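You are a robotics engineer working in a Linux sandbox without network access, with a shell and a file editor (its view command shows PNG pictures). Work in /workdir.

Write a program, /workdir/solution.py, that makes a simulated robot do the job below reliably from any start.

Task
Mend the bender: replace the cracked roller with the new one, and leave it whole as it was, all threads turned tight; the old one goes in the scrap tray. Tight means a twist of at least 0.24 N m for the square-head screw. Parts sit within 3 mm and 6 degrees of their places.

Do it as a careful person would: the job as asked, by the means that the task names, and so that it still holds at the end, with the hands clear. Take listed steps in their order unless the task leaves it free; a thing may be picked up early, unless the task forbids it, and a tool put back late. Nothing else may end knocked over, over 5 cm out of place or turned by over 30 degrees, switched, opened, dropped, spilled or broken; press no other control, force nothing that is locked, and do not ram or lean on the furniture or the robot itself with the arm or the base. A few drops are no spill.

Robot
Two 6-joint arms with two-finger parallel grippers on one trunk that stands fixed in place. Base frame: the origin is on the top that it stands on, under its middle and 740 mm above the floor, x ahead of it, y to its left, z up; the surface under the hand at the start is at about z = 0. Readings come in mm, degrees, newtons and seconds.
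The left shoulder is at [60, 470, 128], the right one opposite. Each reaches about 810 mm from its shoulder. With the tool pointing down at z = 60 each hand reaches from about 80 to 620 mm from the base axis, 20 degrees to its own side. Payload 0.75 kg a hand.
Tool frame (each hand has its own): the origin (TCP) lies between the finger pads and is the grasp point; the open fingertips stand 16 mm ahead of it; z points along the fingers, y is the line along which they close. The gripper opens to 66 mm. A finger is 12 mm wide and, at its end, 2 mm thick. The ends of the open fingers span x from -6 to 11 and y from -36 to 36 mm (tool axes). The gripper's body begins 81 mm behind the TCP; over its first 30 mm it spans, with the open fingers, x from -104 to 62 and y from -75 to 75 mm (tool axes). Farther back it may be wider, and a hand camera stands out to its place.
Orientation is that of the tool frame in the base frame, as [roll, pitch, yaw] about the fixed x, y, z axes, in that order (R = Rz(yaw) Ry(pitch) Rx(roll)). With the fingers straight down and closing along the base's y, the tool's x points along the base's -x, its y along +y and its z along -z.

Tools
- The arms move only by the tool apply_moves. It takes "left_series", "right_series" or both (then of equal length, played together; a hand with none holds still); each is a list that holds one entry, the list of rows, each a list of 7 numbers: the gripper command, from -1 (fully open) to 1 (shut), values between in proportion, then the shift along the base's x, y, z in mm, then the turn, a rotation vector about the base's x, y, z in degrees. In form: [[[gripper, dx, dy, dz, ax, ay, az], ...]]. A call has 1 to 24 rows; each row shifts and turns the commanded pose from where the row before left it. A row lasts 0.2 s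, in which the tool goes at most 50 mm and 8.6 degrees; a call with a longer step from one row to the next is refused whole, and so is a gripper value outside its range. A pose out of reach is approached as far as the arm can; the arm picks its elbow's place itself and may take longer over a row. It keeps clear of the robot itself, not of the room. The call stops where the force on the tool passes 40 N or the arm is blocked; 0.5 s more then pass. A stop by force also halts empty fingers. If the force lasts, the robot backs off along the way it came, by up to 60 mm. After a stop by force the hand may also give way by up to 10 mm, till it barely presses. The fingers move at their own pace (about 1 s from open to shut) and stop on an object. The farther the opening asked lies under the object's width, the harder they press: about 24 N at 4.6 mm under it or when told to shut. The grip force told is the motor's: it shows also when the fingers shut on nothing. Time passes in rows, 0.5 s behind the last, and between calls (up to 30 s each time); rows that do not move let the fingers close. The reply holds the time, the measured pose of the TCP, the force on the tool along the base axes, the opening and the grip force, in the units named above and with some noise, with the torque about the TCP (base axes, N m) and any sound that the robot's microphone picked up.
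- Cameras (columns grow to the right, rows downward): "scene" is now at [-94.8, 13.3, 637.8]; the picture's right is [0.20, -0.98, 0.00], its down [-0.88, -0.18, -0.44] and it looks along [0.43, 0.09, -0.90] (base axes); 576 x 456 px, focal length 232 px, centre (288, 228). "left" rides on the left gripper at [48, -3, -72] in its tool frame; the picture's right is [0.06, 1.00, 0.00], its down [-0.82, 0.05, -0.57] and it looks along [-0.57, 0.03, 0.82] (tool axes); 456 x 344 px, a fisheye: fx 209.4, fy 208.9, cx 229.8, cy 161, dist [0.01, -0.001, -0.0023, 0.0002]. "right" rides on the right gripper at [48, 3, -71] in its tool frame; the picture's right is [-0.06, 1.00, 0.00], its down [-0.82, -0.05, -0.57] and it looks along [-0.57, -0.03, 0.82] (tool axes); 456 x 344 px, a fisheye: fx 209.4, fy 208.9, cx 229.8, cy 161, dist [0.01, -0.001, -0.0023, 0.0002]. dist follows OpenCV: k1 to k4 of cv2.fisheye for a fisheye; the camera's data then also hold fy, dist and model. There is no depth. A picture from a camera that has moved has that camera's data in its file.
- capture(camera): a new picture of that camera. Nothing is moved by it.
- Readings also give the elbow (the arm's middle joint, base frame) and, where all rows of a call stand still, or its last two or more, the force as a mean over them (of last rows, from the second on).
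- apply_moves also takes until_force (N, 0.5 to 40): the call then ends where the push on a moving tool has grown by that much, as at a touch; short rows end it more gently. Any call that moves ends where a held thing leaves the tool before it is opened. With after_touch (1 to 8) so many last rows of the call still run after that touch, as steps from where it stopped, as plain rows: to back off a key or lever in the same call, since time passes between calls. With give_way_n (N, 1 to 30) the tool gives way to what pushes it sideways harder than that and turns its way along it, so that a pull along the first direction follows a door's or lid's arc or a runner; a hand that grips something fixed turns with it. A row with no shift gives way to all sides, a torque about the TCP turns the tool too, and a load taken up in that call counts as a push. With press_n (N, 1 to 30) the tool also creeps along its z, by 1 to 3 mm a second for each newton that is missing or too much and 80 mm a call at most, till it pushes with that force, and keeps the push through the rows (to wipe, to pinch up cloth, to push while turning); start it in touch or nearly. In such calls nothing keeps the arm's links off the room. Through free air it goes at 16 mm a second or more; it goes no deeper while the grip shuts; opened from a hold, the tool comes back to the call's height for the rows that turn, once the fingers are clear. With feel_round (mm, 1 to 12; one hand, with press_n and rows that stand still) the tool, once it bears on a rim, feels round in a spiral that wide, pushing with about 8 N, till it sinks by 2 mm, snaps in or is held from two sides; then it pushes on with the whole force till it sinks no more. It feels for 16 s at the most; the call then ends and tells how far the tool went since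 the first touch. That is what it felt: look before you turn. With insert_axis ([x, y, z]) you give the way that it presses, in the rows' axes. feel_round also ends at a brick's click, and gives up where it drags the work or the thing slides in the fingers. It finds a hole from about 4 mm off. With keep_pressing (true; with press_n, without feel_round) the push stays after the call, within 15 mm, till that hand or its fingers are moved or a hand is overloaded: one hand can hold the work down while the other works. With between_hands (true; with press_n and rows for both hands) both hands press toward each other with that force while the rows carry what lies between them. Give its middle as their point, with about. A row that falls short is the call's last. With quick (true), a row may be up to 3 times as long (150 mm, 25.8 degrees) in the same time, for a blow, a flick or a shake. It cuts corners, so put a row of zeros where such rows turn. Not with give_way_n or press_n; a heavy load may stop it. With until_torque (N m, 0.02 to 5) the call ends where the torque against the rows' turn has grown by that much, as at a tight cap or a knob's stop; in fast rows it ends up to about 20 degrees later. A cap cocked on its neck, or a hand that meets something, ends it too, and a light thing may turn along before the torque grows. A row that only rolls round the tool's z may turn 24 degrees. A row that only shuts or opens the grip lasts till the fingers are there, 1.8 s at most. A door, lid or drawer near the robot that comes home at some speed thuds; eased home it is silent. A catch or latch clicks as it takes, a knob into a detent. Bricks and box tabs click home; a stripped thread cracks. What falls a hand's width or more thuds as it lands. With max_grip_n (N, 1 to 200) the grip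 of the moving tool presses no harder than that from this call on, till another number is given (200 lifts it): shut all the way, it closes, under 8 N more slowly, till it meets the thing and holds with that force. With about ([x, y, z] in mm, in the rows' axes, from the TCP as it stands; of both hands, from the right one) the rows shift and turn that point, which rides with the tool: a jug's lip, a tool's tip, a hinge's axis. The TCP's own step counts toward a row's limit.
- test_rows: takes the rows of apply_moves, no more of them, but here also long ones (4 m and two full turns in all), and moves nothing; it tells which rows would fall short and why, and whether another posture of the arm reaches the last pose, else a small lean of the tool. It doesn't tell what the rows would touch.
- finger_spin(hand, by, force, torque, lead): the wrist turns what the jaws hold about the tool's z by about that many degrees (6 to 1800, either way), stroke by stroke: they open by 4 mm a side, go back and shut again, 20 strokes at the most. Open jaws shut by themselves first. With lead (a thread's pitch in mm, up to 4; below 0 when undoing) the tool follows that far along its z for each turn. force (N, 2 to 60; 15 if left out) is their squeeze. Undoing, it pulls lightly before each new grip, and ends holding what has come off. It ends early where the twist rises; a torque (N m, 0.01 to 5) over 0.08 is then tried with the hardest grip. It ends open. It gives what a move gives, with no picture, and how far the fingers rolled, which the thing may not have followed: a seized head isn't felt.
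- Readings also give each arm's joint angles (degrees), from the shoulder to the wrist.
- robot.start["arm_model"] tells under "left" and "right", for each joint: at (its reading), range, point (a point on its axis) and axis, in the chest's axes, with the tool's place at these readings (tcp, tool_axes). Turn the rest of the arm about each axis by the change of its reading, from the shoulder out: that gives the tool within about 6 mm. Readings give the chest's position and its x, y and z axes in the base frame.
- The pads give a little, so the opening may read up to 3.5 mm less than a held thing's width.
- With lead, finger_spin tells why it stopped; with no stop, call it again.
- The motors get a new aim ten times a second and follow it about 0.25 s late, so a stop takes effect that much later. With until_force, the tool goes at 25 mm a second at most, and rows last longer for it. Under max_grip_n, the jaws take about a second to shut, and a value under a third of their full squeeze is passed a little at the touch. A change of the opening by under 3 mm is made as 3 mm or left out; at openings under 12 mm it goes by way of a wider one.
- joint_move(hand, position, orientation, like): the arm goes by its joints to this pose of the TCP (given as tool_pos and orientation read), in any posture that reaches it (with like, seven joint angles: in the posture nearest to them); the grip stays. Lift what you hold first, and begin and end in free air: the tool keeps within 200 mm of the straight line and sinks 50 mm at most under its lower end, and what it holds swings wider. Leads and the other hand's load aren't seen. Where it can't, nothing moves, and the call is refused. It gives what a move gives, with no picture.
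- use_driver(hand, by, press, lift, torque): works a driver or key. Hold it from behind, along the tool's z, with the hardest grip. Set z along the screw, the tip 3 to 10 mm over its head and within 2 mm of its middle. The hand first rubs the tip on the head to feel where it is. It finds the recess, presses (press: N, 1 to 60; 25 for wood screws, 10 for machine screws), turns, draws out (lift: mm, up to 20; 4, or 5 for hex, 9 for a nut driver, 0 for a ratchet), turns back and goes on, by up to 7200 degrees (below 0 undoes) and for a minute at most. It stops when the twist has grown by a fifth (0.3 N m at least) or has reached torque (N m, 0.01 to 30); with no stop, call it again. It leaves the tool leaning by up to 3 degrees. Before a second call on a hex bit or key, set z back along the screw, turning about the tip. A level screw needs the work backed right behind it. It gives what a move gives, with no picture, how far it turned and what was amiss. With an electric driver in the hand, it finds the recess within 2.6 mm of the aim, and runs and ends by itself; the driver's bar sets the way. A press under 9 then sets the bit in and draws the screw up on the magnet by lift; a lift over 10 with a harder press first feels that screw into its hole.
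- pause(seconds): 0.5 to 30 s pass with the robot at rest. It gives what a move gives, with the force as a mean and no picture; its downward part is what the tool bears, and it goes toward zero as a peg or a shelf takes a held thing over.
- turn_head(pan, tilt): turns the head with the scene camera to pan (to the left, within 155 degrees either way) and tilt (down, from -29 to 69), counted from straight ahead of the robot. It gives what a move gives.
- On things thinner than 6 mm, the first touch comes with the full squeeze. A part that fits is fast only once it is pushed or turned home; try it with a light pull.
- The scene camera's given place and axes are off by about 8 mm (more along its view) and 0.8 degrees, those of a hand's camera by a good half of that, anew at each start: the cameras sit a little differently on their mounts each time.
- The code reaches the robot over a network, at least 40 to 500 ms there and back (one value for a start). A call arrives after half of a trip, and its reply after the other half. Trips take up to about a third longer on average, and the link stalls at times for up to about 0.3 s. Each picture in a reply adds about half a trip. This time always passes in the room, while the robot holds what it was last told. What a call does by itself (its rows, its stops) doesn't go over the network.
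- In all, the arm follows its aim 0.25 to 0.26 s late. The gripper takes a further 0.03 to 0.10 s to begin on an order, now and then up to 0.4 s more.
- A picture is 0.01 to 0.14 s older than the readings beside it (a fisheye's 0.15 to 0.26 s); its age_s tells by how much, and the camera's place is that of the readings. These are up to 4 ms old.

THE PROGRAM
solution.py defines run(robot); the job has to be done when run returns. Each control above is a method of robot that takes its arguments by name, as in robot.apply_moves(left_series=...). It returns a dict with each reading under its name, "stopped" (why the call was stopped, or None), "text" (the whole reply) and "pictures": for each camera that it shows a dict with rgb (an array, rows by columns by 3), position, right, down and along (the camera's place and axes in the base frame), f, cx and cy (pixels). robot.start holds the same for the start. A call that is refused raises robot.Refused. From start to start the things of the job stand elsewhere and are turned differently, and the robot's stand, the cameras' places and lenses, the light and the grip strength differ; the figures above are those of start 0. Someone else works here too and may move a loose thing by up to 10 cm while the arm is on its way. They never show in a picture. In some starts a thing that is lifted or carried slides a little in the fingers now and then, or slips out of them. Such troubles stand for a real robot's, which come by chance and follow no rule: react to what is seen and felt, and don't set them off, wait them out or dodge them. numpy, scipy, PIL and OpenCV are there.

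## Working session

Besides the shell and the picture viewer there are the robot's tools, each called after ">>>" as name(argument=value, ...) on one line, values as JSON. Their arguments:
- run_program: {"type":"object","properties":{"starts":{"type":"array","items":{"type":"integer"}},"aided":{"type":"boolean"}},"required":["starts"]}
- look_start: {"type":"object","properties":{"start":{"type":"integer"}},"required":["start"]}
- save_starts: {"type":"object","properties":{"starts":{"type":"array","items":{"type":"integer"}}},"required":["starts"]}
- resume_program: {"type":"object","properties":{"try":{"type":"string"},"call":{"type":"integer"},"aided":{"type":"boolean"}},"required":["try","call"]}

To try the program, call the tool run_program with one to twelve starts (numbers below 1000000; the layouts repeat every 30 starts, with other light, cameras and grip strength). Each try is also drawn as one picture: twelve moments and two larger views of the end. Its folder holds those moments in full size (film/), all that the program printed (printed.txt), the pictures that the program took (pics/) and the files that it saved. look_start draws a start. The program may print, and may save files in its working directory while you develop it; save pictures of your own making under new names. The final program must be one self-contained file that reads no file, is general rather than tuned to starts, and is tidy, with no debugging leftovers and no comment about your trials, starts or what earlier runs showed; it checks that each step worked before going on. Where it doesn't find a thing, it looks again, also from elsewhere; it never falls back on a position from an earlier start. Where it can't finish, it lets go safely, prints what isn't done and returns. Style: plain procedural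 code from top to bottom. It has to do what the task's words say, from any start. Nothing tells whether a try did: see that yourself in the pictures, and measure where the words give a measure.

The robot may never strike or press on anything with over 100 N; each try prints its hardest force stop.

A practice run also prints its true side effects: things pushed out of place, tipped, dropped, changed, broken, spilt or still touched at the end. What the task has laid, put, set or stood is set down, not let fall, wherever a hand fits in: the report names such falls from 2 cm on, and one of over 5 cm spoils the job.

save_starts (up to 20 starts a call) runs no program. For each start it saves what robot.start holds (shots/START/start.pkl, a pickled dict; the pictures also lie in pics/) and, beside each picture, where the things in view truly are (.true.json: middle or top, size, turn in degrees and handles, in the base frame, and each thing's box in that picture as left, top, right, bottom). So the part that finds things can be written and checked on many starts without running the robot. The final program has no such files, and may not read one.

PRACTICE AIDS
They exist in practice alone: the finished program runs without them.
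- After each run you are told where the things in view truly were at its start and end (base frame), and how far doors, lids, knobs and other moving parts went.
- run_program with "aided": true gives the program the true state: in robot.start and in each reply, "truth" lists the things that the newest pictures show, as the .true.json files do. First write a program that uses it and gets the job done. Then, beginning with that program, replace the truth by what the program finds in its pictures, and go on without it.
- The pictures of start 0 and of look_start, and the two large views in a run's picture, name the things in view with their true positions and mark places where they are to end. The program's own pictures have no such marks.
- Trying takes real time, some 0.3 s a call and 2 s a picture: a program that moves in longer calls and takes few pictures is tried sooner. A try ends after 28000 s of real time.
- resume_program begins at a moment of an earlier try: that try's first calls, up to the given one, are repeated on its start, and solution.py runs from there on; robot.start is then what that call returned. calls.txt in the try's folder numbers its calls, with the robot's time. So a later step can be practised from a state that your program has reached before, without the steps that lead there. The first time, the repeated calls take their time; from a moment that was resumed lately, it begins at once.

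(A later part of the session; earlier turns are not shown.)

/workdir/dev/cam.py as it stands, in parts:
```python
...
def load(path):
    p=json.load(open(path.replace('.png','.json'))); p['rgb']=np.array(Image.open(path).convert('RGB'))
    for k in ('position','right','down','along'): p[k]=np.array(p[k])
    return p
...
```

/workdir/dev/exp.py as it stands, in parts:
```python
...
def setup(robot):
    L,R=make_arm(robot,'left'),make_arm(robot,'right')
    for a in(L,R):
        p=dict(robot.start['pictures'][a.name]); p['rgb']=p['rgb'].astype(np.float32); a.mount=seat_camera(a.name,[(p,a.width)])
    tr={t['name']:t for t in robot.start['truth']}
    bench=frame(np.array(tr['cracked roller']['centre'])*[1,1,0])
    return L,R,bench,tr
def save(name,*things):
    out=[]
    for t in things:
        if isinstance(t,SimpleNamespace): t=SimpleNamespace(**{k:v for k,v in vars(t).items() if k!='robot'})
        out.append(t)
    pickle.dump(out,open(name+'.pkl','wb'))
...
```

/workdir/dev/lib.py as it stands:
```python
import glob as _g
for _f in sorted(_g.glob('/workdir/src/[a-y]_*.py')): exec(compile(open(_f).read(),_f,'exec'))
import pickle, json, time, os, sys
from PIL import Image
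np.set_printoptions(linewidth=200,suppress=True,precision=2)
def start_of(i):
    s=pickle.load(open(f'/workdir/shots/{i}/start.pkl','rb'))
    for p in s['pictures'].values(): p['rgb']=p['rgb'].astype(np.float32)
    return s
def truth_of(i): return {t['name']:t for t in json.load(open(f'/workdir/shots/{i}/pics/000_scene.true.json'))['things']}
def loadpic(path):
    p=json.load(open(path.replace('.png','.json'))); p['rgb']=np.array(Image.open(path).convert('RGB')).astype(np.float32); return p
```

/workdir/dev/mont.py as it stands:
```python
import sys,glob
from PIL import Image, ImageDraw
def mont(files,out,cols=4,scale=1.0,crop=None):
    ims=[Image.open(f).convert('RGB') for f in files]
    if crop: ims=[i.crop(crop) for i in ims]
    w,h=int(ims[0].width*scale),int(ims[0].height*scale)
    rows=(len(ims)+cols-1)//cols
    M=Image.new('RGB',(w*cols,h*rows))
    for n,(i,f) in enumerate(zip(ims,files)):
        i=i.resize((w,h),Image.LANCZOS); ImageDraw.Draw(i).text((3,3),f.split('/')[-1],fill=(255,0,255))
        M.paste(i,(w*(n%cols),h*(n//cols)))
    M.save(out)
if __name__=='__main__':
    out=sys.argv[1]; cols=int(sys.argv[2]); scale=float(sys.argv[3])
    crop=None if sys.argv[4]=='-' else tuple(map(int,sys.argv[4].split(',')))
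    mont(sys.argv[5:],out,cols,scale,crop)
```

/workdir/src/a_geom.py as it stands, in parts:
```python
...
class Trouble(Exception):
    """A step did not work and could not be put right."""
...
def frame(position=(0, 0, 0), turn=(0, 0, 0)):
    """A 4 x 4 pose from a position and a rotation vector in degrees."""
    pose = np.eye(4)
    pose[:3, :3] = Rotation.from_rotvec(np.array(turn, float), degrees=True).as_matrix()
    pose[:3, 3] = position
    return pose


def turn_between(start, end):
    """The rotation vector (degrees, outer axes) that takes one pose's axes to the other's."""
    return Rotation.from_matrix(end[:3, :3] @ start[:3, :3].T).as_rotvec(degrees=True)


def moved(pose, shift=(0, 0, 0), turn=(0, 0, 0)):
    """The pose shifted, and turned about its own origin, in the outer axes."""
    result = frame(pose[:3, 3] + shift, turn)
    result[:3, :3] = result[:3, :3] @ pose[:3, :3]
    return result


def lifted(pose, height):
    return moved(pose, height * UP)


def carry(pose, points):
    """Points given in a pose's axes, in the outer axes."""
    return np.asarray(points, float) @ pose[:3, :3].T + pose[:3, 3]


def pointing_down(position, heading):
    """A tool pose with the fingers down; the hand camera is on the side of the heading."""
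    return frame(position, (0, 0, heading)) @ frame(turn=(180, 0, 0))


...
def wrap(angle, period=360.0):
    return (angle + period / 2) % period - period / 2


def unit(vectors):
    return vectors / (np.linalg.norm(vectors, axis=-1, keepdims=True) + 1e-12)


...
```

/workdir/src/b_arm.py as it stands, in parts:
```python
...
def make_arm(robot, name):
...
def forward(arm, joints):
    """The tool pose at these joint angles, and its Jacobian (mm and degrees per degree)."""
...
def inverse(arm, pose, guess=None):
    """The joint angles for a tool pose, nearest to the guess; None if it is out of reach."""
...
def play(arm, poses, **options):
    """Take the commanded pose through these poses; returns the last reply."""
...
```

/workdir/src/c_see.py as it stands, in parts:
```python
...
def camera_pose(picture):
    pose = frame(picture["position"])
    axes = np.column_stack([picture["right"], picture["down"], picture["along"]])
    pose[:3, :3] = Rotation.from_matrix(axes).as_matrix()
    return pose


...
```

```bash
cd /workdir
python dev/mont.py pics/m.png 5 0.95 140,90,470,330 $(for i in $(seq 0 29); do echo shots/$i/pics/000_scene.png; done)
python - <<'EOF'
exec(open('/workdir/dev/lib.py').read())
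for i in range(30):
    t=truth_of(i); s=start_of(i); P=np.array(t['cracked roller']['centre'][:2]); 
    g=lambda n: np.array(t[n]['centre'][:2]) if n in t else np.array([np.nan]*2)
    N=g('new roller');K=g('key stand');T=g('scrap tray')
    d=P-N; u=np.clip((K-N)@d/(d@d),0,1)
    print(i,'post',P,'new',N,'key',K,'tray',T,'new-key %.0f path-key %.0f'%(np.linalg.norm(N-K),np.linalg.norm(N+u*d-K)),'reachL %.0f R %.0f'%(np.linalg.norm(N-[60,470]),np.linalg.norm(N-[60,-470])),np.round(s['left_tool_pos']),np.round(s['right_tool_pos']),s['head pan, tilt'])
EOF
```

```text
0 post [305.  45.] new [ 196. -192.] key [ 345. -283.] tray [226. 261.] new-key 175 path-key 175 reachL 676 R 309 [312. 168. 228.] [ 323. -144.  263.] [11.5, 63.9]
1 post [205.  45.] new [ 112. -249.] key [ 223. -287.] tray [140. 223.] new-key 117 path-key 117 reachL 721 R 227 [309. 174. 276.] [ 322. -148.  228.] [-1.0, 62.1]
2 post [205. 145.] new [ 204. -268.] key [ 194. -130.] tray [306. 385.] new-key 138 path-key 10 reachL 752 R 248 [277. 352. 289.] [ 396. -469.  204.] [10.5, 57.0]
3 post [305.  95.] new [400. -41.] key [ 346. -268.] tray [418. 273.] new-key 233 path-key 233 reachL 614 R 547 [331. 295. 262.] [286. -53. 273.] [21.6, 49.0]
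4 post [305.  45.] new [436. -82.] key [ 311. -249.] tray [271. 241.] new-key 209 path-key 209 reachL 668 R 540 [316. 160. 228.] [343. -87. 227.] [16.7, 47.7]
5 post [205.  45.] new [317.  40.] key [ 321. -145.] tray [321. 252.] new-key 185 path-key 185 reachL 501 R 571 [299. 190. 262.] [286. -50. 256.] [15.6, 65.0]
6 post [305.  45.] new [  66. -100.] key [ 266. -319.] tray [433. 220.] new-key 297 path-key 291 reachL 570 R 370 [315. 163. 229.] [347. -73. 227.] [0.1, 57.1]
7 post [255.  -5.] new [ 134. -153.] key [ 275. -282.] tray [243. 267.] new-key 191 path-key 191 reachL 627 R 326 [329. 132. 228.] [ 317. -160.  271.] [8.5, 54.3]
8 post [255.  -5.] new [ 55. -95.] key [ 403. -321.] tray [245. 243.] new-key 415 path-key 349 reachL 565 R 375 [319. 154. 228.] [ 329. -131.  259.] [10.1, 64.1]
9 post [305.  45.] new [ 135. -165.] key [ 290. -339.] tray [306. 317.] new-key 233 path-key 233 reachL 639 R 314 [315. 162. 280.] [341. -97. 258.] [13.0, 63.2]
10 post [255.  45.] new [ 175. -208.] key [ 405. -187.] tray [345. 264.] new-key 231 path-key 213 reachL 688 R 286 [322. 148. 251.] [ 339. -102.  227.] [-1.3, 53.5]
11 post [305. 145.] new [ 96. -48.] key [ 377. -157.] tray [384. 388.] new-key 301 path-key 271 reachL 519 R 424 [304. 409. 287.] [ 396. -470.  204.] [36.3, 60.2]
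12 post [255.  -5.] new [  39. -188.] key [ 371. -332.] tray [224. 222.] new-key 362 path-key 324 reachL 658 R 283 [329. 132. 249.] [ 323. -145.  228.] [-6.5, 65.7]
13 post [255.  45.] new [122.  28.] key [ 324. -241.] tray [234. 234.] new-key 336 path-key 294 reachL 446 R 502 [401. 297. 229.] [350. -56. 226.] [7.5, 64.5]
14 post [205.  45.] new [ 207. -261.] key [ 361. -253.] tray [229. 317.] new-key 154 path-key 154 reachL 746 R 256 [320. 152. 271.] [341. -96. 228.] [15.4, 51.1]
15 post [305.  45.] new [ 300. -274.] key [ 409. -300.] tray [411. 309.] new-key 112 path-key 112 reachL 782 R 310 [315. 164. 277.] [274. -95. 275.] [5.3, 57.5]
16 post [255.  95.] new [ 179. -231.] key [ 298. -261.] tray [192. 299.] new-key 123 path-key 123 reachL 711 R 267 [354. 298. 265.] [282. -69. 262.] [10.6, 66.8]
17 post [255.  -5.] new [ 113. -201.] key [ 304. -377.] tray [187. 172.] new-key 260 path-key 260 reachL 673 R 274 [332. 124. 227.] [ 316. -161.  284.] [-1.4, 58.4]
18 post [255.  95.] new [ 191. -231.] key [ 344. -227.] tray [248. 329.] new-key 153 path-key 149 reachL 713 R 273 [419. 301. 229.] [352. -43. 227.] [9.8, 63.7]
19 post [305.  45.] new [ 295. -231.] key [ 404. -265.] tray [421. 279.] new-key 114 path-key 114 reachL 739 R 335 [316. 160. 229.] [ 330. -130.  229.] [-6.2, 67.0]
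20 post [205.  45.] new [ 357. -159.] key [ 254. -272.] tray [286. 218.] new-key 153 path-key 153 reachL 696 R 430 [299. 191. 256.] [ 330. -128.  228.] [2.0, 59.8]
21 post [305.  45.] new [ 286. -247.] key [ 403. -253.] tray [254. 267.] new-key 117 path-key 117 reachL 752 R 317 [322. 149. 228.] [ 325. -141.  252.] [14.0, 61.1]
22 post [255.  95.] new [ 315. -331.] key [ 240. -205.] tray [233. 330.] new-key 147 path-key 57 reachL 841 R 290 [349. 232. 258.] [288. -36. 263.] [7.4, 54.8]
23 post [255.  95.] new [ 159. -275.] key [ 331. -208.] tray [278. 319.] new-key 185 path-key 150 reachL 752 R 219 [297. 194. 304.] [345. -79. 228.] [6.9, 56.3]
24 post [305.  45.] new [ 191. -215.] key [ 361. -311.] tray [213. 297.] new-key 195 path-key 195 reachL 697 R 287 [323. 146. 260.] [ 327. -136.  228.] [23.3, 67.8]
25 post [305.  95.] new [ 177. -175.] key [ 385. -221.] tray [306. 287.] new-key 213 path-key 208 reachL 656 R 317 [411. 328. 228.] [289. -26. 257.] [8.3, 64.3]
26 post [255.  -5.] new [126. -69.] key [ 419. -251.] tray [317. 256.] new-key 345 path-key 296 reachL 543 R 406 [331. 128. 228.] [ 335. -115.  260.] [3.0, 62.5]
27 post [255.  95.] new [ 218. -313.] key [ 360. -127.] tray [352. 352.] new-key 234 path-key 125 reachL 799 R 223 [277. 220. 327.] [280. -77. 273.] [2.6, 58.6]
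28 post [205.  45.] new [ 116. -195.] key [ 227. -298.] tray [299. 229.] new-key 151 path-key 151 reachL 667 R 281 [327. 137. 229.] [ 337. -110.  228.] [2.0, 60.7]
29 post [255.  45.] new [ 95. -91.] key [ 300. -308.] tray [213. 288.] new-key 299 path-key 298 reachL 562 R 381 [360. 213. 228.] [347. -72. 227.] [8.2, 68.8]
```

View /workdir/pics/m.png

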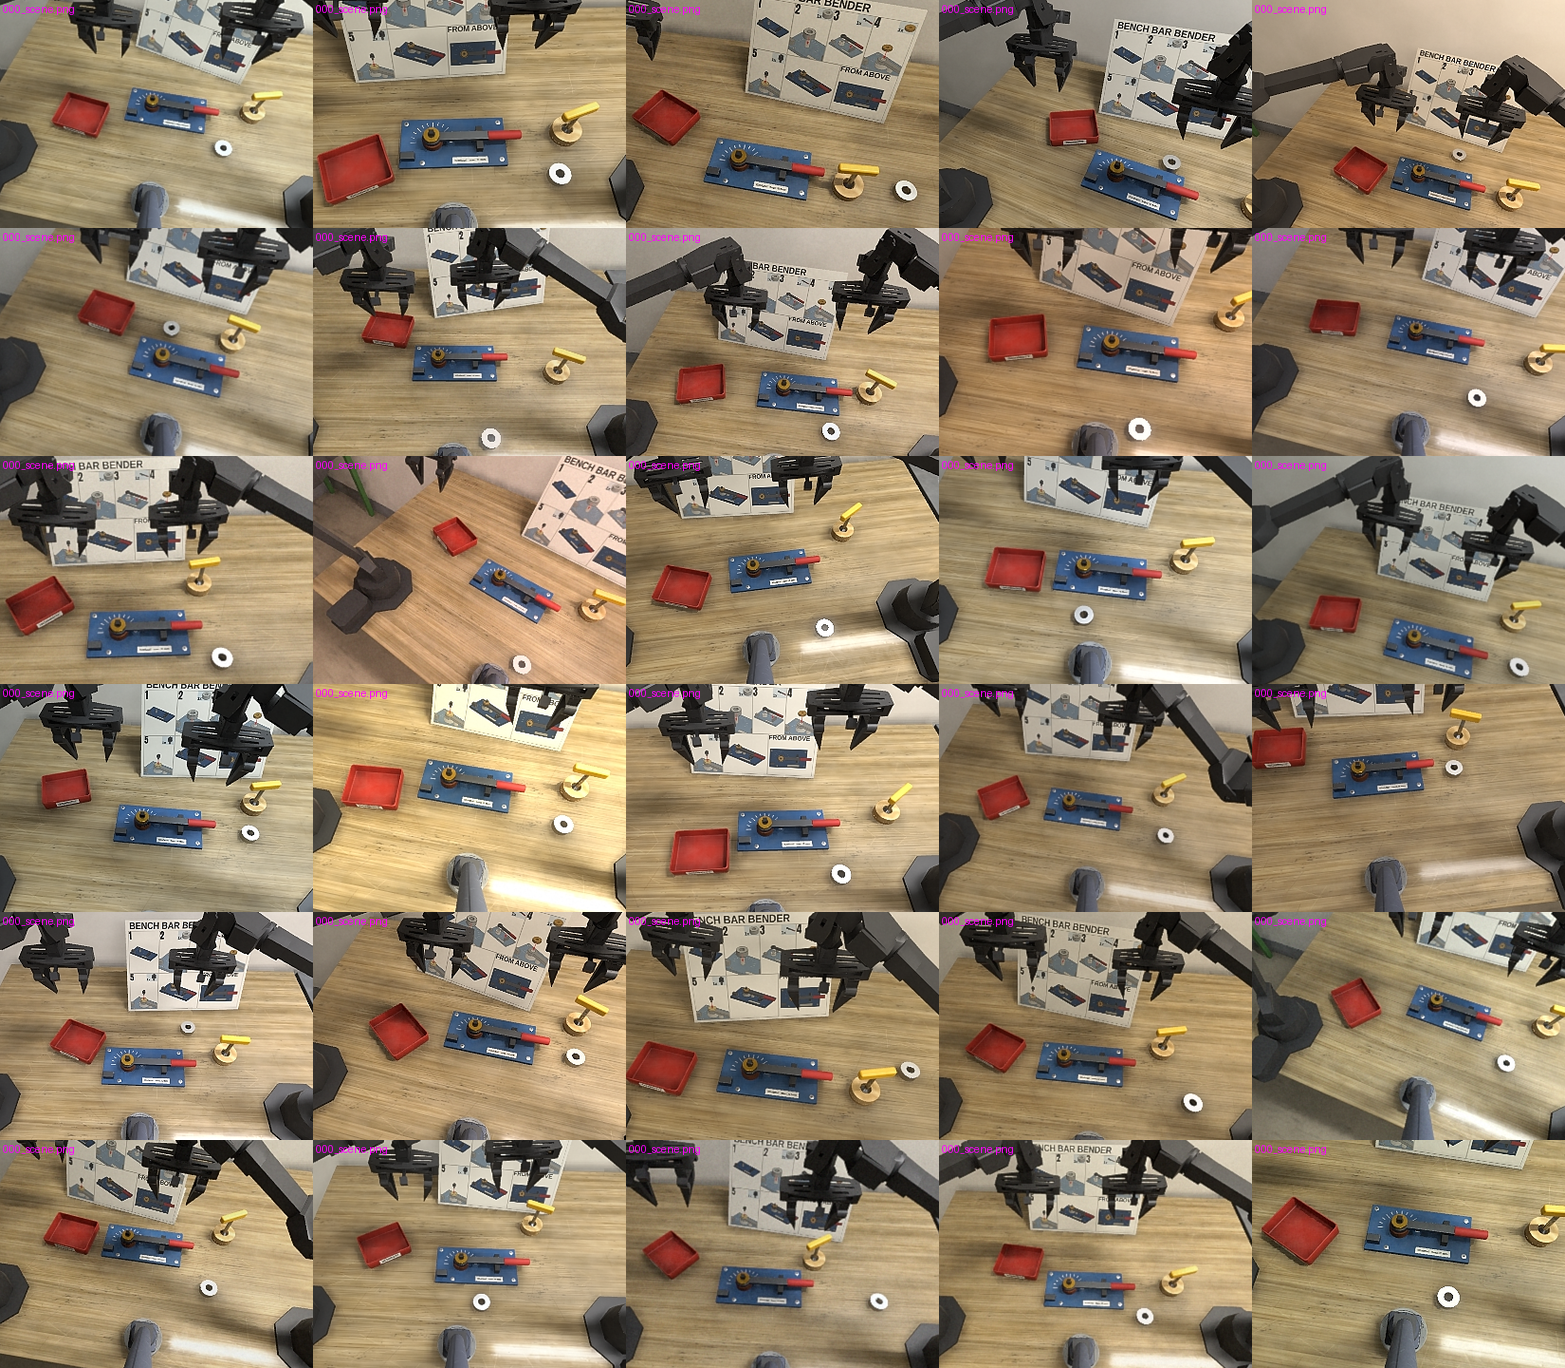

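```bash
cd /workdir && python - <<'EOF'
from PIL import Image
import numpy as np
def g(f,box,s):
    im=Image.open(f).convert('RGB').crop(box); a=np.asarray(im)/255.; im=Image.fromarray((255*a**.5).astype('uint8')); return im.resize((int(im.width*s),int(im.height*s)),Image.LANCZOS)
ims=[g('runs/014_start9/pics/158_right.png',(100,0,340,180),2.6),g('runs/016_start9/pics/215_scene.png',(160,20,560,320),1.56),g('runs/012_start9/film/08_111s.png',(160,20,460,245),2.08),g('runs/012_start9/film/11_159s.png',(160,20,460,245),2.08)]
M=Image.new('RGB',(1248,936))
for i,im in enumerate(ims): M.paste(im,(624*(i%2),468*(i//2)))
M.save('pics/m.png')
EOF
```

```text
(no output)
```

View /workdir/pics/m.png

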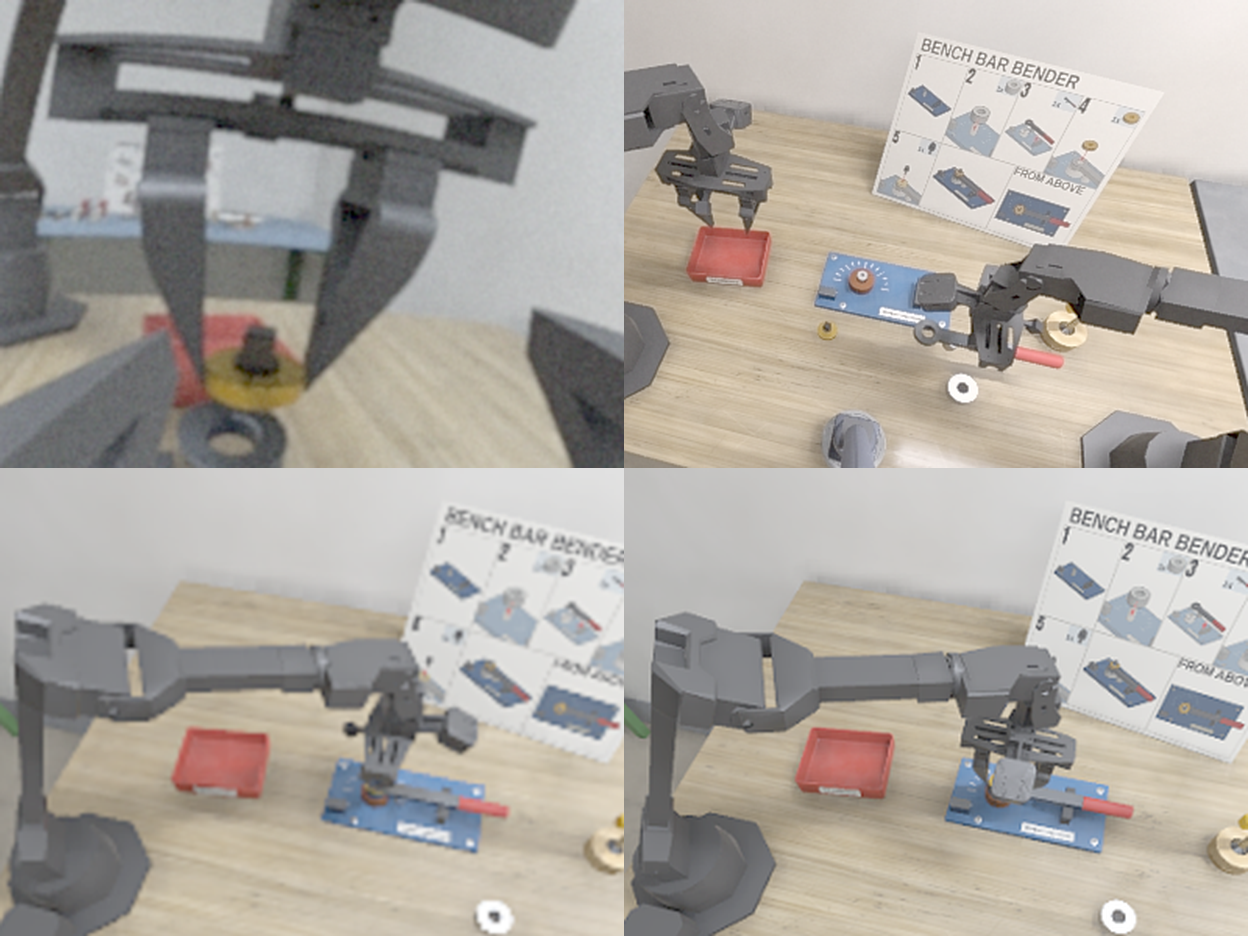

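```bash
cd /workdir
cat > solution.py <<'EOF'
exec(open('/workdir/dev/exp.py').read())
def run(robot):
    L,R,bench,tr=setup(robot)
    rng=np.random.default_rng(1); log=[]
    for A,B,sg in((L,R,1),(R,L,-1)):
        go(B,pointing_down((250,-sg*400,230),180))
        h=0
        for k in range(22):
            r=rng.uniform(230,540); a=np.radians(rng.uniform(45,72))
            h=np.clip(h+rng.uniform(-130,130),-160,160)
            pos=np.array([60+r*np.cos(a),sg*(470-r*np.sin(a)),rng.uniform(175,200)])
            q=inverse(A,pointing_down(pos,180),np.array([60,25,80,0,78,60.])); q[5]=h
            q0=inverse(A,A.command); n=int(max(np.abs(q-q0)[:5].max()/3,abs(q[5]-q0[5])/5.5,1))+1
            play(A,[forward(A,q0+(q-q0)*t/n)[0] for t in range(1,n+1)])
            s=rng.choice([-1,1],6)
            for sense in (s,-s):
                play(A,[forward(A,q-sense*(2*PLAY+.8)*p)[0] for p in (1,1,1,.5,.3,.2,.1,0,0)])
                log.append((sg,q,sense,A.joints.copy()))
    pickle.dump(log,open('log.pkl','wb'))
EOF
```

```text
(no output)
```

>>> run_program(starts=[2,12], aided=true)

```text
start 2: the program ran to its end; ended at 406 s after 136 calls; force stops 0; side effects: none; picture: runs/018_start2/film.png
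truly, at the start (base frame, mm): new roller middle [204.0, -268.0, 11.0], turned 157.0 degrees; bending lever middle [205.0, 50.0, 32.0], turned -90.0 degrees; cover disc middle [205.0, 145.0, 51.0], turned -90.0 degrees; square-head screw middle [205.0, 145.0, 55.0], turned -90.0 degrees; cracked roller middle [205.0, 145.0, 23.0], turned -90.0 degrees; bender scrap top [306.0, 385.0, 4.0], turned -113.0 degrees; scrap tray middle [306.0, 385.0, 18.0], turned -113.0 degrees; reinforcing bar middle [245.0, -774.0, 17.0], turned -90.0 degrees; bar rack middle [245.0, -795.0, 10.0], turned -90.0 degrees; box key middle [194.0, -130.0, 63.0], turned -85.0 degrees; reinforcing bar middle [245.0, -816.0, 17.0], turned -90.0 degrees; key stand middle [194.0, -130.0, 14.0], turned -85.0 degrees
truly, at the end (base frame, mm): new roller middle [204.0, -268.0, 11.0], turned 157.0 degrees; bending lever middle [205.0, 50.0, 32.0], turned -90.0 degrees; cover disc middle [205.0, 145.0, 51.0], turned -90.0 degrees; square-head screw middle [205.0, 145.0, 55.0], turned -90.0 degrees; cracked roller middle [205.0, 145.0, 23.0], turned -90.0 degrees; bender scrap top [306.0, 385.0, 4.0], turned -113.0 degrees; box key middle [194.0, -130.0, 63.0], turned -85.0 degrees; key stand middle [194.0, -130.0, 14.0], turned -85.0 degrees; scrap tray middle [306.0, 385.0, 18.0], turned -113.0 degrees; leaflet middle [521.0, -30.0, 133.0], turned -95.0 degrees

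start 12: the program ran to its end; ended at 380 s after 137 calls; force stops 0; side effects: none; picture: runs/018_start12/film.png
truly, at the start (base frame, mm): new roller middle [39.0, -188.0, 11.0], turned 19.0 degrees; bending lever middle [255.0, -100.0, 32.0], turned -90.0 degrees; cover disc middle [255.0, -5.0, 51.0], turned -90.0 degrees; square-head screw middle [255.0, -5.0, 55.0], turned -90.0 degrees; cracked roller middle [255.0, -5.0, 23.0], turned -90.0 degrees; bender scrap top [224.0, 222.0, 4.0], turned -109.0 degrees; box key middle [371.0, -332.0, 63.0], turned -57.0 degrees; scrap tray middle [224.0, 222.0, 18.0], turned -109.0 degrees; key stand middle [371.0, -332.0, 14.0], turned -57.0 degrees; leaflet middle [599.0, 23.0, 133.0], turned -94.0 degrees
truly, at the end (base frame, mm): new roller middle [39.0, -188.0, 11.0], turned 19.0 degrees; bending lever middle [255.0, -100.0, 32.0], turned -90.0 degrees; cover disc middle [255.0, -5.0, 51.0], turned -90.0 degrees; square-head screw middle [255.0, -5.0, 55.0], turned -90.0 degrees; cracked roller middle [255.0, -5.0, 23.0], turned -90.0 degrees; bender scrap top [224.0, 222.0, 4.0], turned -109.0 degrees; box key middle [371.0, -332.0, 63.0], turned -57.0 degrees; key stand middle [371.0, -332.0, 14.0], turned -57.0 degrees; scrap tray middle [224.0, 222.0, 18.0], turned -109.0 degrees; leaflet middle [599.0, 23.0, 133.0], turned -94.0 degrees
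```

```bash
cd /workdir && cat > /tmp/t.py <<'EOF'
exec(open('/workdir/dev/lib.py').read())
import matplotlib; matplotlib.use('Agg'); import matplotlib.pyplot as plt
EOF
python /tmp/t.py; cat > /tmp/t.py <<'EOF'
exec(open('/workdir/dev/lib.py').read())
for st in (2,12):
    log=pickle.load(open(f'/workdir/runs/018_start{st}/log.pkl','rb'))
    rob=SimpleNamespace(start=start_of(st))
    for sg,nm in((1,'left'),(-1,'right')):
        A=make_arm(rob,nm)
        l=[e for e in log if e[0]==sg]
        q=np.array([e[1] for e in l])[::2]; s=np.array([e[2] for e in l]); r=np.array([e[3]-e[1] for e in l])
        play_=-(r[::2]-r[1::2])/2*s[::2]; mid=(r[::2]+r[1::2])/2
        print(st,nm,'play',play_.mean(0),'sd',play_.std(0),'| mid',mid.mean(0),'sd',mid.std(0))
        Jz=np.array([forward(A,x)[1][2] for x in q])
        for j in range(6):
            X=np.c_[np.ones(len(q)),np.cos(np.radians(q[:,5])),np.sin(np.radians(q[:,5])),(q[:,1]-15)/20]
            c=np.linalg.lstsq(X,mid[:,j],rcond=None)[0]; c2=np.linalg.lstsq(X,play_[:,j],rcond=None)[0]
            print('   j',j,'mid',c,'res',(mid[:,j]-X@c).std().round(2),'play',c2,'res',(play_[:,j]-X@c2).std().round(2))
EOF
python /tmp/t.py
```

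```text
2 left play [0.15 1.07 0.31 0.15 0.23 0.19] sd [0.08 0.18 0.2  0.1  0.15 0.11] | mid [ 0.06  1.04 -0.22 -0.18  0.56  0.13] sd [0.27 0.6  0.5  0.48 0.57 0.36]
   j 0 mid [-0.04 -0.19  0.31 -0.03] res 0.1 play [ 0.17 -0.   -0.05  0.03] res 0.07
   j 1 mid [ 1.29 -0.42 -0.24  0.45] res 0.11 play [ 1.13 -0.01 -0.04  0.12] res 0.14
   j 2 mid [-0.35  0.51  0.29 -0.15] res 0.2 play [ 0.3   0.06 -0.09 -0.08] res 0.16
   j 3 mid [-0.01  0.32 -0.63 -0.  ] res 0.07 play [ 0.16 -0.02  0.    0.03] res 0.09
   j 4 mid [ 0.63 -0.72 -0.41 -0.03] res 0.15 play [ 0.25  0.04 -0.    0.02] res 0.15
   j 5 mid [ 0.01 -0.2   0.42 -0.02] res 0.17 play [ 0.2   0.03 -0.02  0.02] res 0.11
2 right play [0.11 0.91 0.31 0.13 0.16 0.16] sd [0.09 0.19 0.19 0.1  0.14 0.14] | mid [-0.39  0.81 -0.47  0.64  0.82 -0.29] sd [0.31 0.61 0.72 0.51 0.85 0.37]
   j 0 mid [ 0.05 -0.05  0.61  0.13] res 0.08 play [0.13 0.02 0.02 0.03] res 0.08
   j 1 mid [ 1.23 -0.81 -0.01  0.45] res 0.16 play [1.01 0.04 0.01 0.18] res 0.09
   j 2 mid [-0.68  1.01  0.07 -0.05] res 0.36 play [ 0.24  0.01 -0.04 -0.09] res 0.18
   j 3 mid [ 0.    0.06 -1.07 -0.02] res 0.06 play [0.19 0.02 0.07 0.03] res 0.09
   j 4 mid [ 1.09 -1.32 -0.   -0.03] res 0.2 play [ 0.1  -0.05 -0.04 -0.07] res 0.12
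   j 5 mid [ 0.2  -0.03  0.68  0.17] res 0.14 play [ 0.15  0.   -0.06  0.05] res 0.13
12 left play [0.11 0.91 0.36 0.14 0.24 0.19] sd [0.1  0.17 0.19 0.12 0.16 0.13] | mid [ 0.13  0.98 -1.24 -0.25  1.43  0.05] sd [0.53 0.9  0.94 0.97 0.94 0.54]
   j 0 mid [-0.02 -0.55  0.41 -0.06] res 0.15 play [ 0.12 -0.03 -0.    0.03] res 0.09
   j 1 mid [ 1.44 -0.5  -0.65  0.67] res 0.21 play [0.98 0.07 0.02 0.16] res 0.1
   j 2 mid [-1.64  0.63  0.77 -0.48] res 0.45 play [ 0.32 -0.   -0.05 -0.12] res 0.16
   j 3 mid [-0.02  0.99 -0.81 -0.01] res 0.07 play [ 0.14  0.02 -0.01 -0.01] res 0.12
   j 4 mid [ 1.74 -0.88 -1.07  0.14] res 0.31 play [ 0.21 -0.04  0.05 -0.02] res 0.15
   j 5 mid [-0.09 -0.56  0.35 -0.07] res 0.22 play [ 0.21  0.08 -0.06  0.  ] res 0.1
12 right play [0.12 1.04 0.25 0.16 0.14 0.18] sd [0.06 0.2  0.21 0.1  0.18 0.11] | mid [-0.4   1.04 -1.36  0.7   2.05 -0.4 ] sd [0.35 0.91 1.11 0.62 1.13 0.39]
   j 0 mid [ 0.11 -0.53  0.55  0.14] res 0.08 play [ 0.14 -0.02  0.01  0.03] res 0.06
   j 1 mid [ 1.22 -0.81 -0.63  0.69] res 0.27 play [ 1.11  0.03 -0.04  0.18] res 0.12
   j 2 mid [-1.46  1.08  0.75 -0.56] res 0.58 play [ 0.13 -0.07 -0.08 -0.15] res 0.14
   j 3 mid [-0.04  1.01 -0.87 -0.03] res 0.08 play [ 0.11  0.03 -0.05 -0.02] res 0.09
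   j 4 mid [ 1.81 -1.24 -1.08  0.21] res 0.37 play [ 0.05  0.04 -0.08 -0.07] res 0.17
   j 5 mid [ 0.19 -0.58  0.59  0.22] res 0.12 play [ 0.15  0.05 -0.05  0.01] res 0.1Traceback (most recent call last):
  File "/tmp/t.py", line 2, in <module>
    import matplotlib; matplotlib.use('Agg'); import matplotlib.pyplot as plt
    ^^^^^^^^^^^^^^^^^
ModuleNotFoundError: No module named 'matplotlib'
```

```bash
cd /workdir && cat > /tmp/t.py <<'EOF'
exec(open('/workdir/dev/lib.py').read())
from scipy.optimize import least_squares
for st in (2,12):
    log=pickle.load(open(f'/workdir/runs/018_start{st}/log.pkl','rb'))
    rob=SimpleNamespace(start=start_of(st))
    for sg,nm in((1,'left'),(-1,'right')):
        A=make_arm(rob,nm)
        l=[e for e in log if e[0]==sg]
        q=np.array([e[1] for e in l])[::2]; r=np.array([e[3] for e in l]); mid=(r[::2]+r[1::2])/2
        Ts=[forward(A,x)[0] for x in q]; Jz=np.array([forward(A,x)[1][2] for x in q])
        def res(v,full=False):
            qc=np.array([inverse(A,moved(T,v[:3])@frame(turn=v[3:6]),x) for T,x in zip(Ts,q)])
            d=mid-qc
            m=np.zeros_like(d); m[:,1]=v[6]*Jz[:,1]+v[9]; m[:,2]=v[7]*Jz[:,2]; m[:,4]=v[8]
            return d if full else (d-m).ravel()
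        s=least_squares(res,np.zeros(10),diff_step=None,x_scale=1,method='lm',jac=lambda v:np.array([(res(v+.05*e)-res(v))/.05 for e in np.eye(10)]).T)
        c=moved(A.read,s.x[:3])@frame(turn=s.x[3:6])
        print(st,nm,s.x.round(2),'res',res(s.x).reshape(-1,6).std(0),'cmd0',c[:3,3],Rotation.from_matrix(c[:3,:3]).as_euler('xyz',degrees=True),'lag',res(s.x,True).mean(0),res(s.x,True).std(0))
EOF
python /tmp/t.py
```

```text
2 left [ 0.37 -0.08  2.34  0.37 -0.57 -0.09 -0.21 -0.05  0.14 -0.38] res [0.06 0.1  0.17 0.09 0.15 0.13] cmd0 [277.47 351.52 291.64] [-179.83    0.27  179.99] lag [ 0.02  1.04  0.27 -0.02  0.14  0.  ] [0.06 0.34 0.17 0.09 0.15 0.13]
2 right [ 0.28  0.14  4.54 -0.02 -1.06  0.11 -0.21 -0.04  0.2  -0.4 ] res [0.06 0.11 0.18 0.06 0.12 0.1 ] cmd0 [ 396.38 -469.16  208.94] [179.87   0.56 179.78] lag [-0.01  0.98  0.2   0.01  0.2  -0.  ] [0.06 0.34 0.18 0.06 0.12 0.1 ]
12 left [ 0.18 -0.53 12.23  0.98 -0.77  0.05 -0.17 -0.22 -0.81 -0.04] res [0.09 0.1  0.15 0.07 0.12 0.15] cmd0 [329.18 131.27 261.43] [-179.62    0.37  179.95] lag [ 0.02  1.07  1.13 -0.02 -0.81  0.  ] [0.09 0.27 0.15 0.07 0.12 0.15]
12 right [-0.1  -0.34  7.13 -0.96 -0.98  0.05 -0.23 -0.05  0.23 -0.57] res [0.08 0.15 0.25 0.11 0.16 0.15] cmd0 [ 322.5  -145.44  235.43] [ 179.64    0.58 -179.95] lag [ 0.04  0.9   0.24 -0.08  0.23  0.  ] [0.08 0.37 0.25 0.11 0.16 0.15]
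```

```bash
cd /workdir
python - <<'EOF'
exec(open('/workdir/dev/lib.py').read())
s=start_of(0)
for n in('left','right'):
    m=s['arm_model'][n]; print(n,m['at'],m['range'],m['axis'],m['point'],m['tcp'])
print(sorted(round(start_of(i)['pictures']['scene']['f']) for i in range(30)), {k:v for k,v in s['pictures']['scene'].items() if k!='rgb'})
print({start_of(i)['pictures']['scene']['rgb'].shape for i in range(30)},{start_of(i)['pictures']['left']['rgb'].shape for i in range(30)},sorted(round(start_of(i)['pictures']['left']['f']) for i in range(30)))
print([start_of(i)['chest position'] for i in range(0,30,5)])
A=make_arm(SimpleNamespace(start=s),'left')
for z in (20,60,100,150,200):
    print(z,[(r,inverse(A,pointing_down((60+r*.5,470-r*.866,z),180)).round()[1:5].tolist() if inverse(A,pointing_down((60+r*.5,470-r*.866,z),180)) is not None else None) for r in (150,200,540,570,590,610)])
EOF
```

```text
left [50.17, 7.18, 0.0, 80.96, 0.08, 92.64, 50.09] [[-175.0, 175.0], [-104.0, 70.0], [0.0, 0.0], [2.0, 178.0], [-175.0, 175.0], [-105.0, 126.0], [-175.0, 175.0]] [[0.0, 0.0, -1.0], [0.7679, 0.6406, 0.0], [0.0, 0.0, 0.0], [0.7679, 0.6406, 0.0], [-0.6402, 0.7675, -0.0325], [0.7679, 0.6405, -0.0014], [0.0098, -0.0095, 0.9999]] [[60.0, 470.0, -48.0], [60.0, 470.0, 0.0], [60.0, 470.0, 0.0], [121.9, 395.8, 290.2], [249.9, 242.3, 296.7], [313.9, 165.6, 300.0], [312.9, 166.6, 195.2]] [312.1, 167.5, 100.3]
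right [51.07, 13.07, 0.0, 66.25, -0.02, 101.25, 50.97] [[-175.0, 175.0], [-104.0, 70.0], [0.0, 0.0], [2.0, 178.0], [-175.0, 175.0], [-105.0, 126.0], [-175.0, 175.0]] [[0.0, 0.0, 1.0], [-0.7779, 0.6284, 0.0], [0.0, 0.0, 0.0], [-0.7779, 0.6284, 0.0], [0.6175, 0.7645, 0.1853], [-0.7779, 0.6284, -0.0004], [-0.0059, -0.008, -1.0]] [[60.0, -470.0, -48.0], [60.0, -470.0, 0.0], [60.0, -470.0, 0.0], [139.1, -372.1, 278.8], [262.6, -219.2, 315.9], [324.3, -142.8, 334.4], [323.7, -143.6, 229.7]] [323.2, -144.4, 134.7]
[215, 217, 220, 223, 223, 226, 227, 227, 231, 232, 232, 233, 237, 242, 244, 247, 247, 252, 254, 255, 259, 260, 266, 275, 278, 279, 282, 288, 292, 296] {'position': array([-94.8,  13.3, 637.8]), 'right': array([ 0.2 , -0.98,  0.  ]), 'down': array([-0.88, -0.18, -0.44]), 'along': array([ 0.43,  0.09, -0.9 ]), 'f': 231.6, 'cx': 288.0, 'cy': 228.0, 'age_s': 0.092}
{(456, 576, 3)} {(344, 456, 3)} [209, 209, 209, 209, 209, 209, 209, 209, 209, 209, 209, 209, 209, 209, 209, 209, 209, 209, 209, 209, 209, 209, 209, 209, 209, 209, 209, 209, 209, 209]
[[0.2, -0.1, 128.0], [0.1, -0.0, 128.1], [-0.1, 0.0, 128.0], [0.1, 0.0, 128.1], [-0.2, 0.1, 127.9], [0.0, 0.0, 128.1]]
20 [(150, [-24.0, 158.0, 0.0, 46.0]), (200, [-13.0, 149.0, 0.0, 44.0]), (540, [44.0, 62.0, 0.0, 74.0]), (570, [52.0, 47.0, 0.0, 81.0]), (590, [60.0, 31.0, 0.0, 89.0]), (610, None)]
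60 [(150, [-32.0, 153.0, 0.0, 59.0]), (200, [-20.0, 145.0, 0.0, 55.0]), (540, [42.0, 58.0, 0.0, 80.0]), (570, [51.0, 41.0, 0.0, 88.0]), (590, [62.0, 19.0, 0.0, 99.0]), (610, None)]
100 [(150, [-37.0, 147.0, 0.0, 70.0]), (200, [-25.0, 140.0, 0.0, 65.0]), (540, [41.0, 53.0, 0.0, 87.0]), (570, [51.0, 33.0, 0.0, 96.0]), (590, None), (610, None)]
150 [(150, [-40.0, 139.0, 0.0, 81.0]), (200, [-29.0, 132.0, 0.0, 77.0]), (540, [41.0, 42.0, 0.0, 97.0]), (570, None), (590, None), (610, None)]
200 [(150, [-41.0, 130.0, 0.0, 91.0]), (200, [-30.0, 124.0, 0.0, 87.0]), (540, [48.0, 19.0, 0.0, 113.0]), (570, None), (590, None), (610, None)]
```

```bash
cd /workdir && cp -r src src_v1 && cat > src/b_arm.py <<'EOF'
# ---------------------------------------------------------------- arms

JOINTS = [0, 1, 3, 4, 5, 6]
PLAY = np.array([0.15, 1.05, 0.3, 0.15, 0.2, 0.2])      # degrees that friction holds each joint back
DROOP = np.array([0, 0.15, 0.04, 0, 0, 0])              # a joint's sag per mm that one degree lowers the tool
RUN_UP = np.array([0.7, 1.0, 1.0, 1.0, 1.0, 1.0])       # degrees over which a joint's friction is taken up
OPENING = 66.0
TIP = 16.0                                              # fingertips ahead of the TCP


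def make_arm(robot, name):
    start = robot.start
    model = start["arm_model"][name]
    chest = np.array(start["chest position"])
    home = frame(chest + model["tcp"])
    home[:3, :3] = Rotation.from_matrix(np.array(model["tool_axes"]).T).as_matrix()
    arm = SimpleNamespace(
        robot=robot, name=name, home=home, at=np.array(model["at"])[JOINTS],
        points=np.array(model["point"])[JOINTS] + chest, axes=unit(np.array(model["axis"])[JOINTS]),
        limits=np.array(model["range"])[JOINTS], grip=-1.0,
        offset=np.zeros(6),     # true joint angles less the read ones
        sag=np.zeros(6),        # what the read joint angles have beyond the foreseen ones
        sense=np.zeros(6),      # the way that each joint last ran, from -1 to 1
        in_step=False,          # whether the commanded pose is known exactly
        held=None)              # the pose of the thing in the jaws, in the tool's axes
    take_readings(arm, start)
    arm.command = arm.read
    arm.mount = np.linalg.inv(arm.read) @ camera_pose(start["pictures"][name])
    return arm


def forward(arm, joints):
    """The tool pose at these joint angles, and its Jacobian (mm and degrees per degree)."""
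    pose, axes, points = np.eye(4), [], []
    turns = Rotation.from_rotvec(arm.axes * (joints - arm.at)[:, None], degrees=True).as_matrix()
    for turn, axis, point in zip(turns, arm.axes, arm.points):
        axes.append(pose[:3, :3] @ axis)
        points.append(carry(pose, point))
        link = np.eye(4)
        link[:3, :3], link[:3, 3] = turn, point - turn @ point
        pose = pose @ link
    pose = pose @ arm.home
    return pose, np.vstack([np.radians(np.cross(axes, pose[:3, 3] - points)).T, np.transpose(axes)])


def inverse(arm, pose, guess):
    """The joint angles for a tool pose, nearest to the guess; None if it is out of reach."""
    joints = np.array(guess, float)
    for _ in range(40):
        now, jacobian = forward(arm, joints)
        miss = np.r_[pose[:3, 3] - now[:3, 3], turn_between(now, pose)]
        if np.abs(miss).max() < 1e-3:
            return joints
        step = np.linalg.solve(jacobian.T @ jacobian + 1e-5 * np.eye(6), jacobian.T @ miss)
        joints += step * min(1.0, 20.0 / np.abs(step).max())
    return None


def posture(arm, pose):
    """Joint angles for a tool pose that keep well off the joints' ends; None if there are none."""
    joints = inverse(arm, pose, (60, 25, 80, 0, 75, 0))
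    if joints is None:
        return None
    joints[5] = wrap(joints[5])
    room = np.minimum(joints - arm.limits[:, 0], arm.limits[:, 1] - joints)
    return joints if (room > (8, 6, 26, 90, 8, 8)).all() else None


def take_readings(arm, reply):
    arm.read = frame(reply[arm.name + "_tool_pos"])
    arm.read[:3, :3] = Rotation.from_euler("xyz", reply[arm.name + "_orientation"], degrees=True).as_matrix()
    rounded = np.array(reply[arm.name + "_joint angles"])[JOINTS]
    exact = inverse(arm, arm.read, rounded)
    arm.joints = rounded if exact is None else exact
    arm.width = reply[arm.name + "_gripper_width"]
    arm.force = np.array(reply.get(arm.name + "_mean force", reply[arm.name + "_ft_force"]))
    arm.torque = np.array(reply[arm.name + "_ft_torque"])
    return reply


def tool_pose(arm):
    """Where the tool truly is, as far as the camera has taught the joints' offsets."""
    return forward(arm, arm.joints + arm.offset)[0]


def steps_between(start, end, stride):
    """Poses along the straight way, each a row apart."""
    shift, turn = end[:3, 3] - start[:3, 3], turn_between(start, end)
    count = int(max(1, np.ceil(np.linalg.norm(shift) / stride), np.ceil(np.linalg.norm(turn) / 8.4)))
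    return [moved(start, shift * k / count, turn * k / count) for k in range(1, count + 1)]


def play(arm, poses, **options):
    """Take the commanded pose through these poses; returns why it was stopped, or None."""
    for first in range(0, len(poses), 24):
        rows = []
        for pose in poses[first:first + 24]:
            rows.append(np.r_[arm.grip, pose[:3, 3] - arm.command[:3, 3], turn_between(arm.command, pose)].tolist())
            arm.command = pose
        stopped = take_readings(arm, arm.robot.apply_moves(**{arm.name + "_series": [rows]}, **options))["stopped"]
        if stopped:
            arm.command, arm.sense, arm.in_step = arm.read, np.zeros(6), False
            return stopped
    return None


def set_jaws(arm, width, **options):
    arm.grip = float(np.clip(1 - 2 * width / OPENING, -1, 1))
    return play(arm, [arm.command], **options)


def rest(arm, seconds=0.5):
    take_readings(arm, arm.robot.pause(seconds=seconds))


def get_in_step(arm):
    """Tell the arm its commanded pose outright, so that later rows count from a known one."""
    angles = Rotation.from_matrix(arm.command[:3, :3]).as_euler("xyz", degrees=True)
    take_readings(arm, arm.robot.joint_move(hand=arm.name, position=arm.command[:3, 3].tolist(), orientation=angles.tolist(),
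                                            like=np.insert(arm.joints, 2, 0.0).tolist()))
    arm.in_step = True


def follow(arm, way, **options):
    """Take the arm through these true joint angles, leading each joint by its sag and its friction."""
    poses, last = [arm.command], arm.joints + arm.offset
    for joints in way:
        arm.sense = np.clip(arm.sense + (joints - last) / 0.3, -1, 1)
        lead = DROOP * forward(arm, joints)[1][2] + PLAY * arm.sense - arm.sag
        poses += steps_between(poses[-1], forward(arm, joints - arm.offset + lead)[0], 48.0)
        last = joints
    return play(arm, poses[1:], **options)


def way_through(arm, poses):
    """The true joint angles along a row of tool poses."""
    way = [arm.joints + arm.offset]
    for pose in poses:
        way.append(inverse(arm, pose, way[-1]))
        if way[-1] is None:
            raise Trouble(f"the {arm.name} hand does not reach {pose[:3, 3].round()}")
    return way[1:]


def go(arm, pose, stride=20.0, **options):
    """Move the tool in a straight line."""
    return follow(arm, way_through(arm, steps_between(tool_pose(arm), pose, stride)), **options)


def settle(arm, pose, gain=0.6):
    """Come to a pose from just above it, with every joint's friction taken up the way down."""
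    joints = way_through(arm, steps_between(tool_pose(arm), pose, 60.0))[-1]
    sense = np.where(np.linalg.solve(forward(arm, joints)[1], [0, 0, -1, 0, 0, 0]) < -0.005, -1, 1)
    run_up = [joints - sense * RUN_UP * part for part in (1, 1, 0.66, 0.33, 0, 0)]
    approach = way_through(arm, steps_between(tool_pose(arm), forward(arm, run_up[0])[0], 20.0))
    stopped = follow(arm, approach + run_up)
    if not stopped:
        arm.sag += gain * (arm.joints + arm.offset - joints)
    return stopped
EOF
cat > solution.py <<'EOF'
exec(open('/workdir/dev/exp.py').read())
def run(robot):
    L,R,bench,tr=setup(robot)
    for sh,ti in ((0.5,0),(2,0),(5,0),(20,0),(0,.3),(0,1),(0,3),(0,6)):
        try:
            robot.apply_moves(left_series=[[[-1,sh,0,0,ti,0,20],[-1,-sh,0,0,-ti,0,-20]]]); print('ok',sh,ti)
        except robot.Refused as e: print('refused',sh,ti,str(e)[:150])
    for A in (L,R):
        t=robot.pause(seconds=.5)['time_s']; get_in_step(A); print('sync',robot.pause(seconds=.5)['time_s']-t-1,A.read[:3,3]-A.command[:3,3],turn_between(A.command,A.read))
    rng=np.random.default_rng(1)
    go(R,pointing_down((230,-400,230),180),40)
    h=180
    for k in range(10):
        r=rng.uniform(330,530); a=np.radians(rng.uniform(45,72))
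        h=np.clip(h+rng.uniform(-130,130),10,260)
        G=pointing_down([60+r*np.cos(a),470-r*np.sin(a),rng.uniform(140,170)],h)
        err=lambda G:(tool_pose(L)[:3,3]-G[:3,3]).round(1)
        go(L,G); o=[err(G)]
        for n in range(3): settle(L,G); o.append(err(G))
        D=lifted(G,-20); go(L,D,5); o.append(err(D)); go(L,G,5); o.append(err(G))
        print(int(r),int(h),*o,L.sag)
EOF
```

```text
(no output)
```

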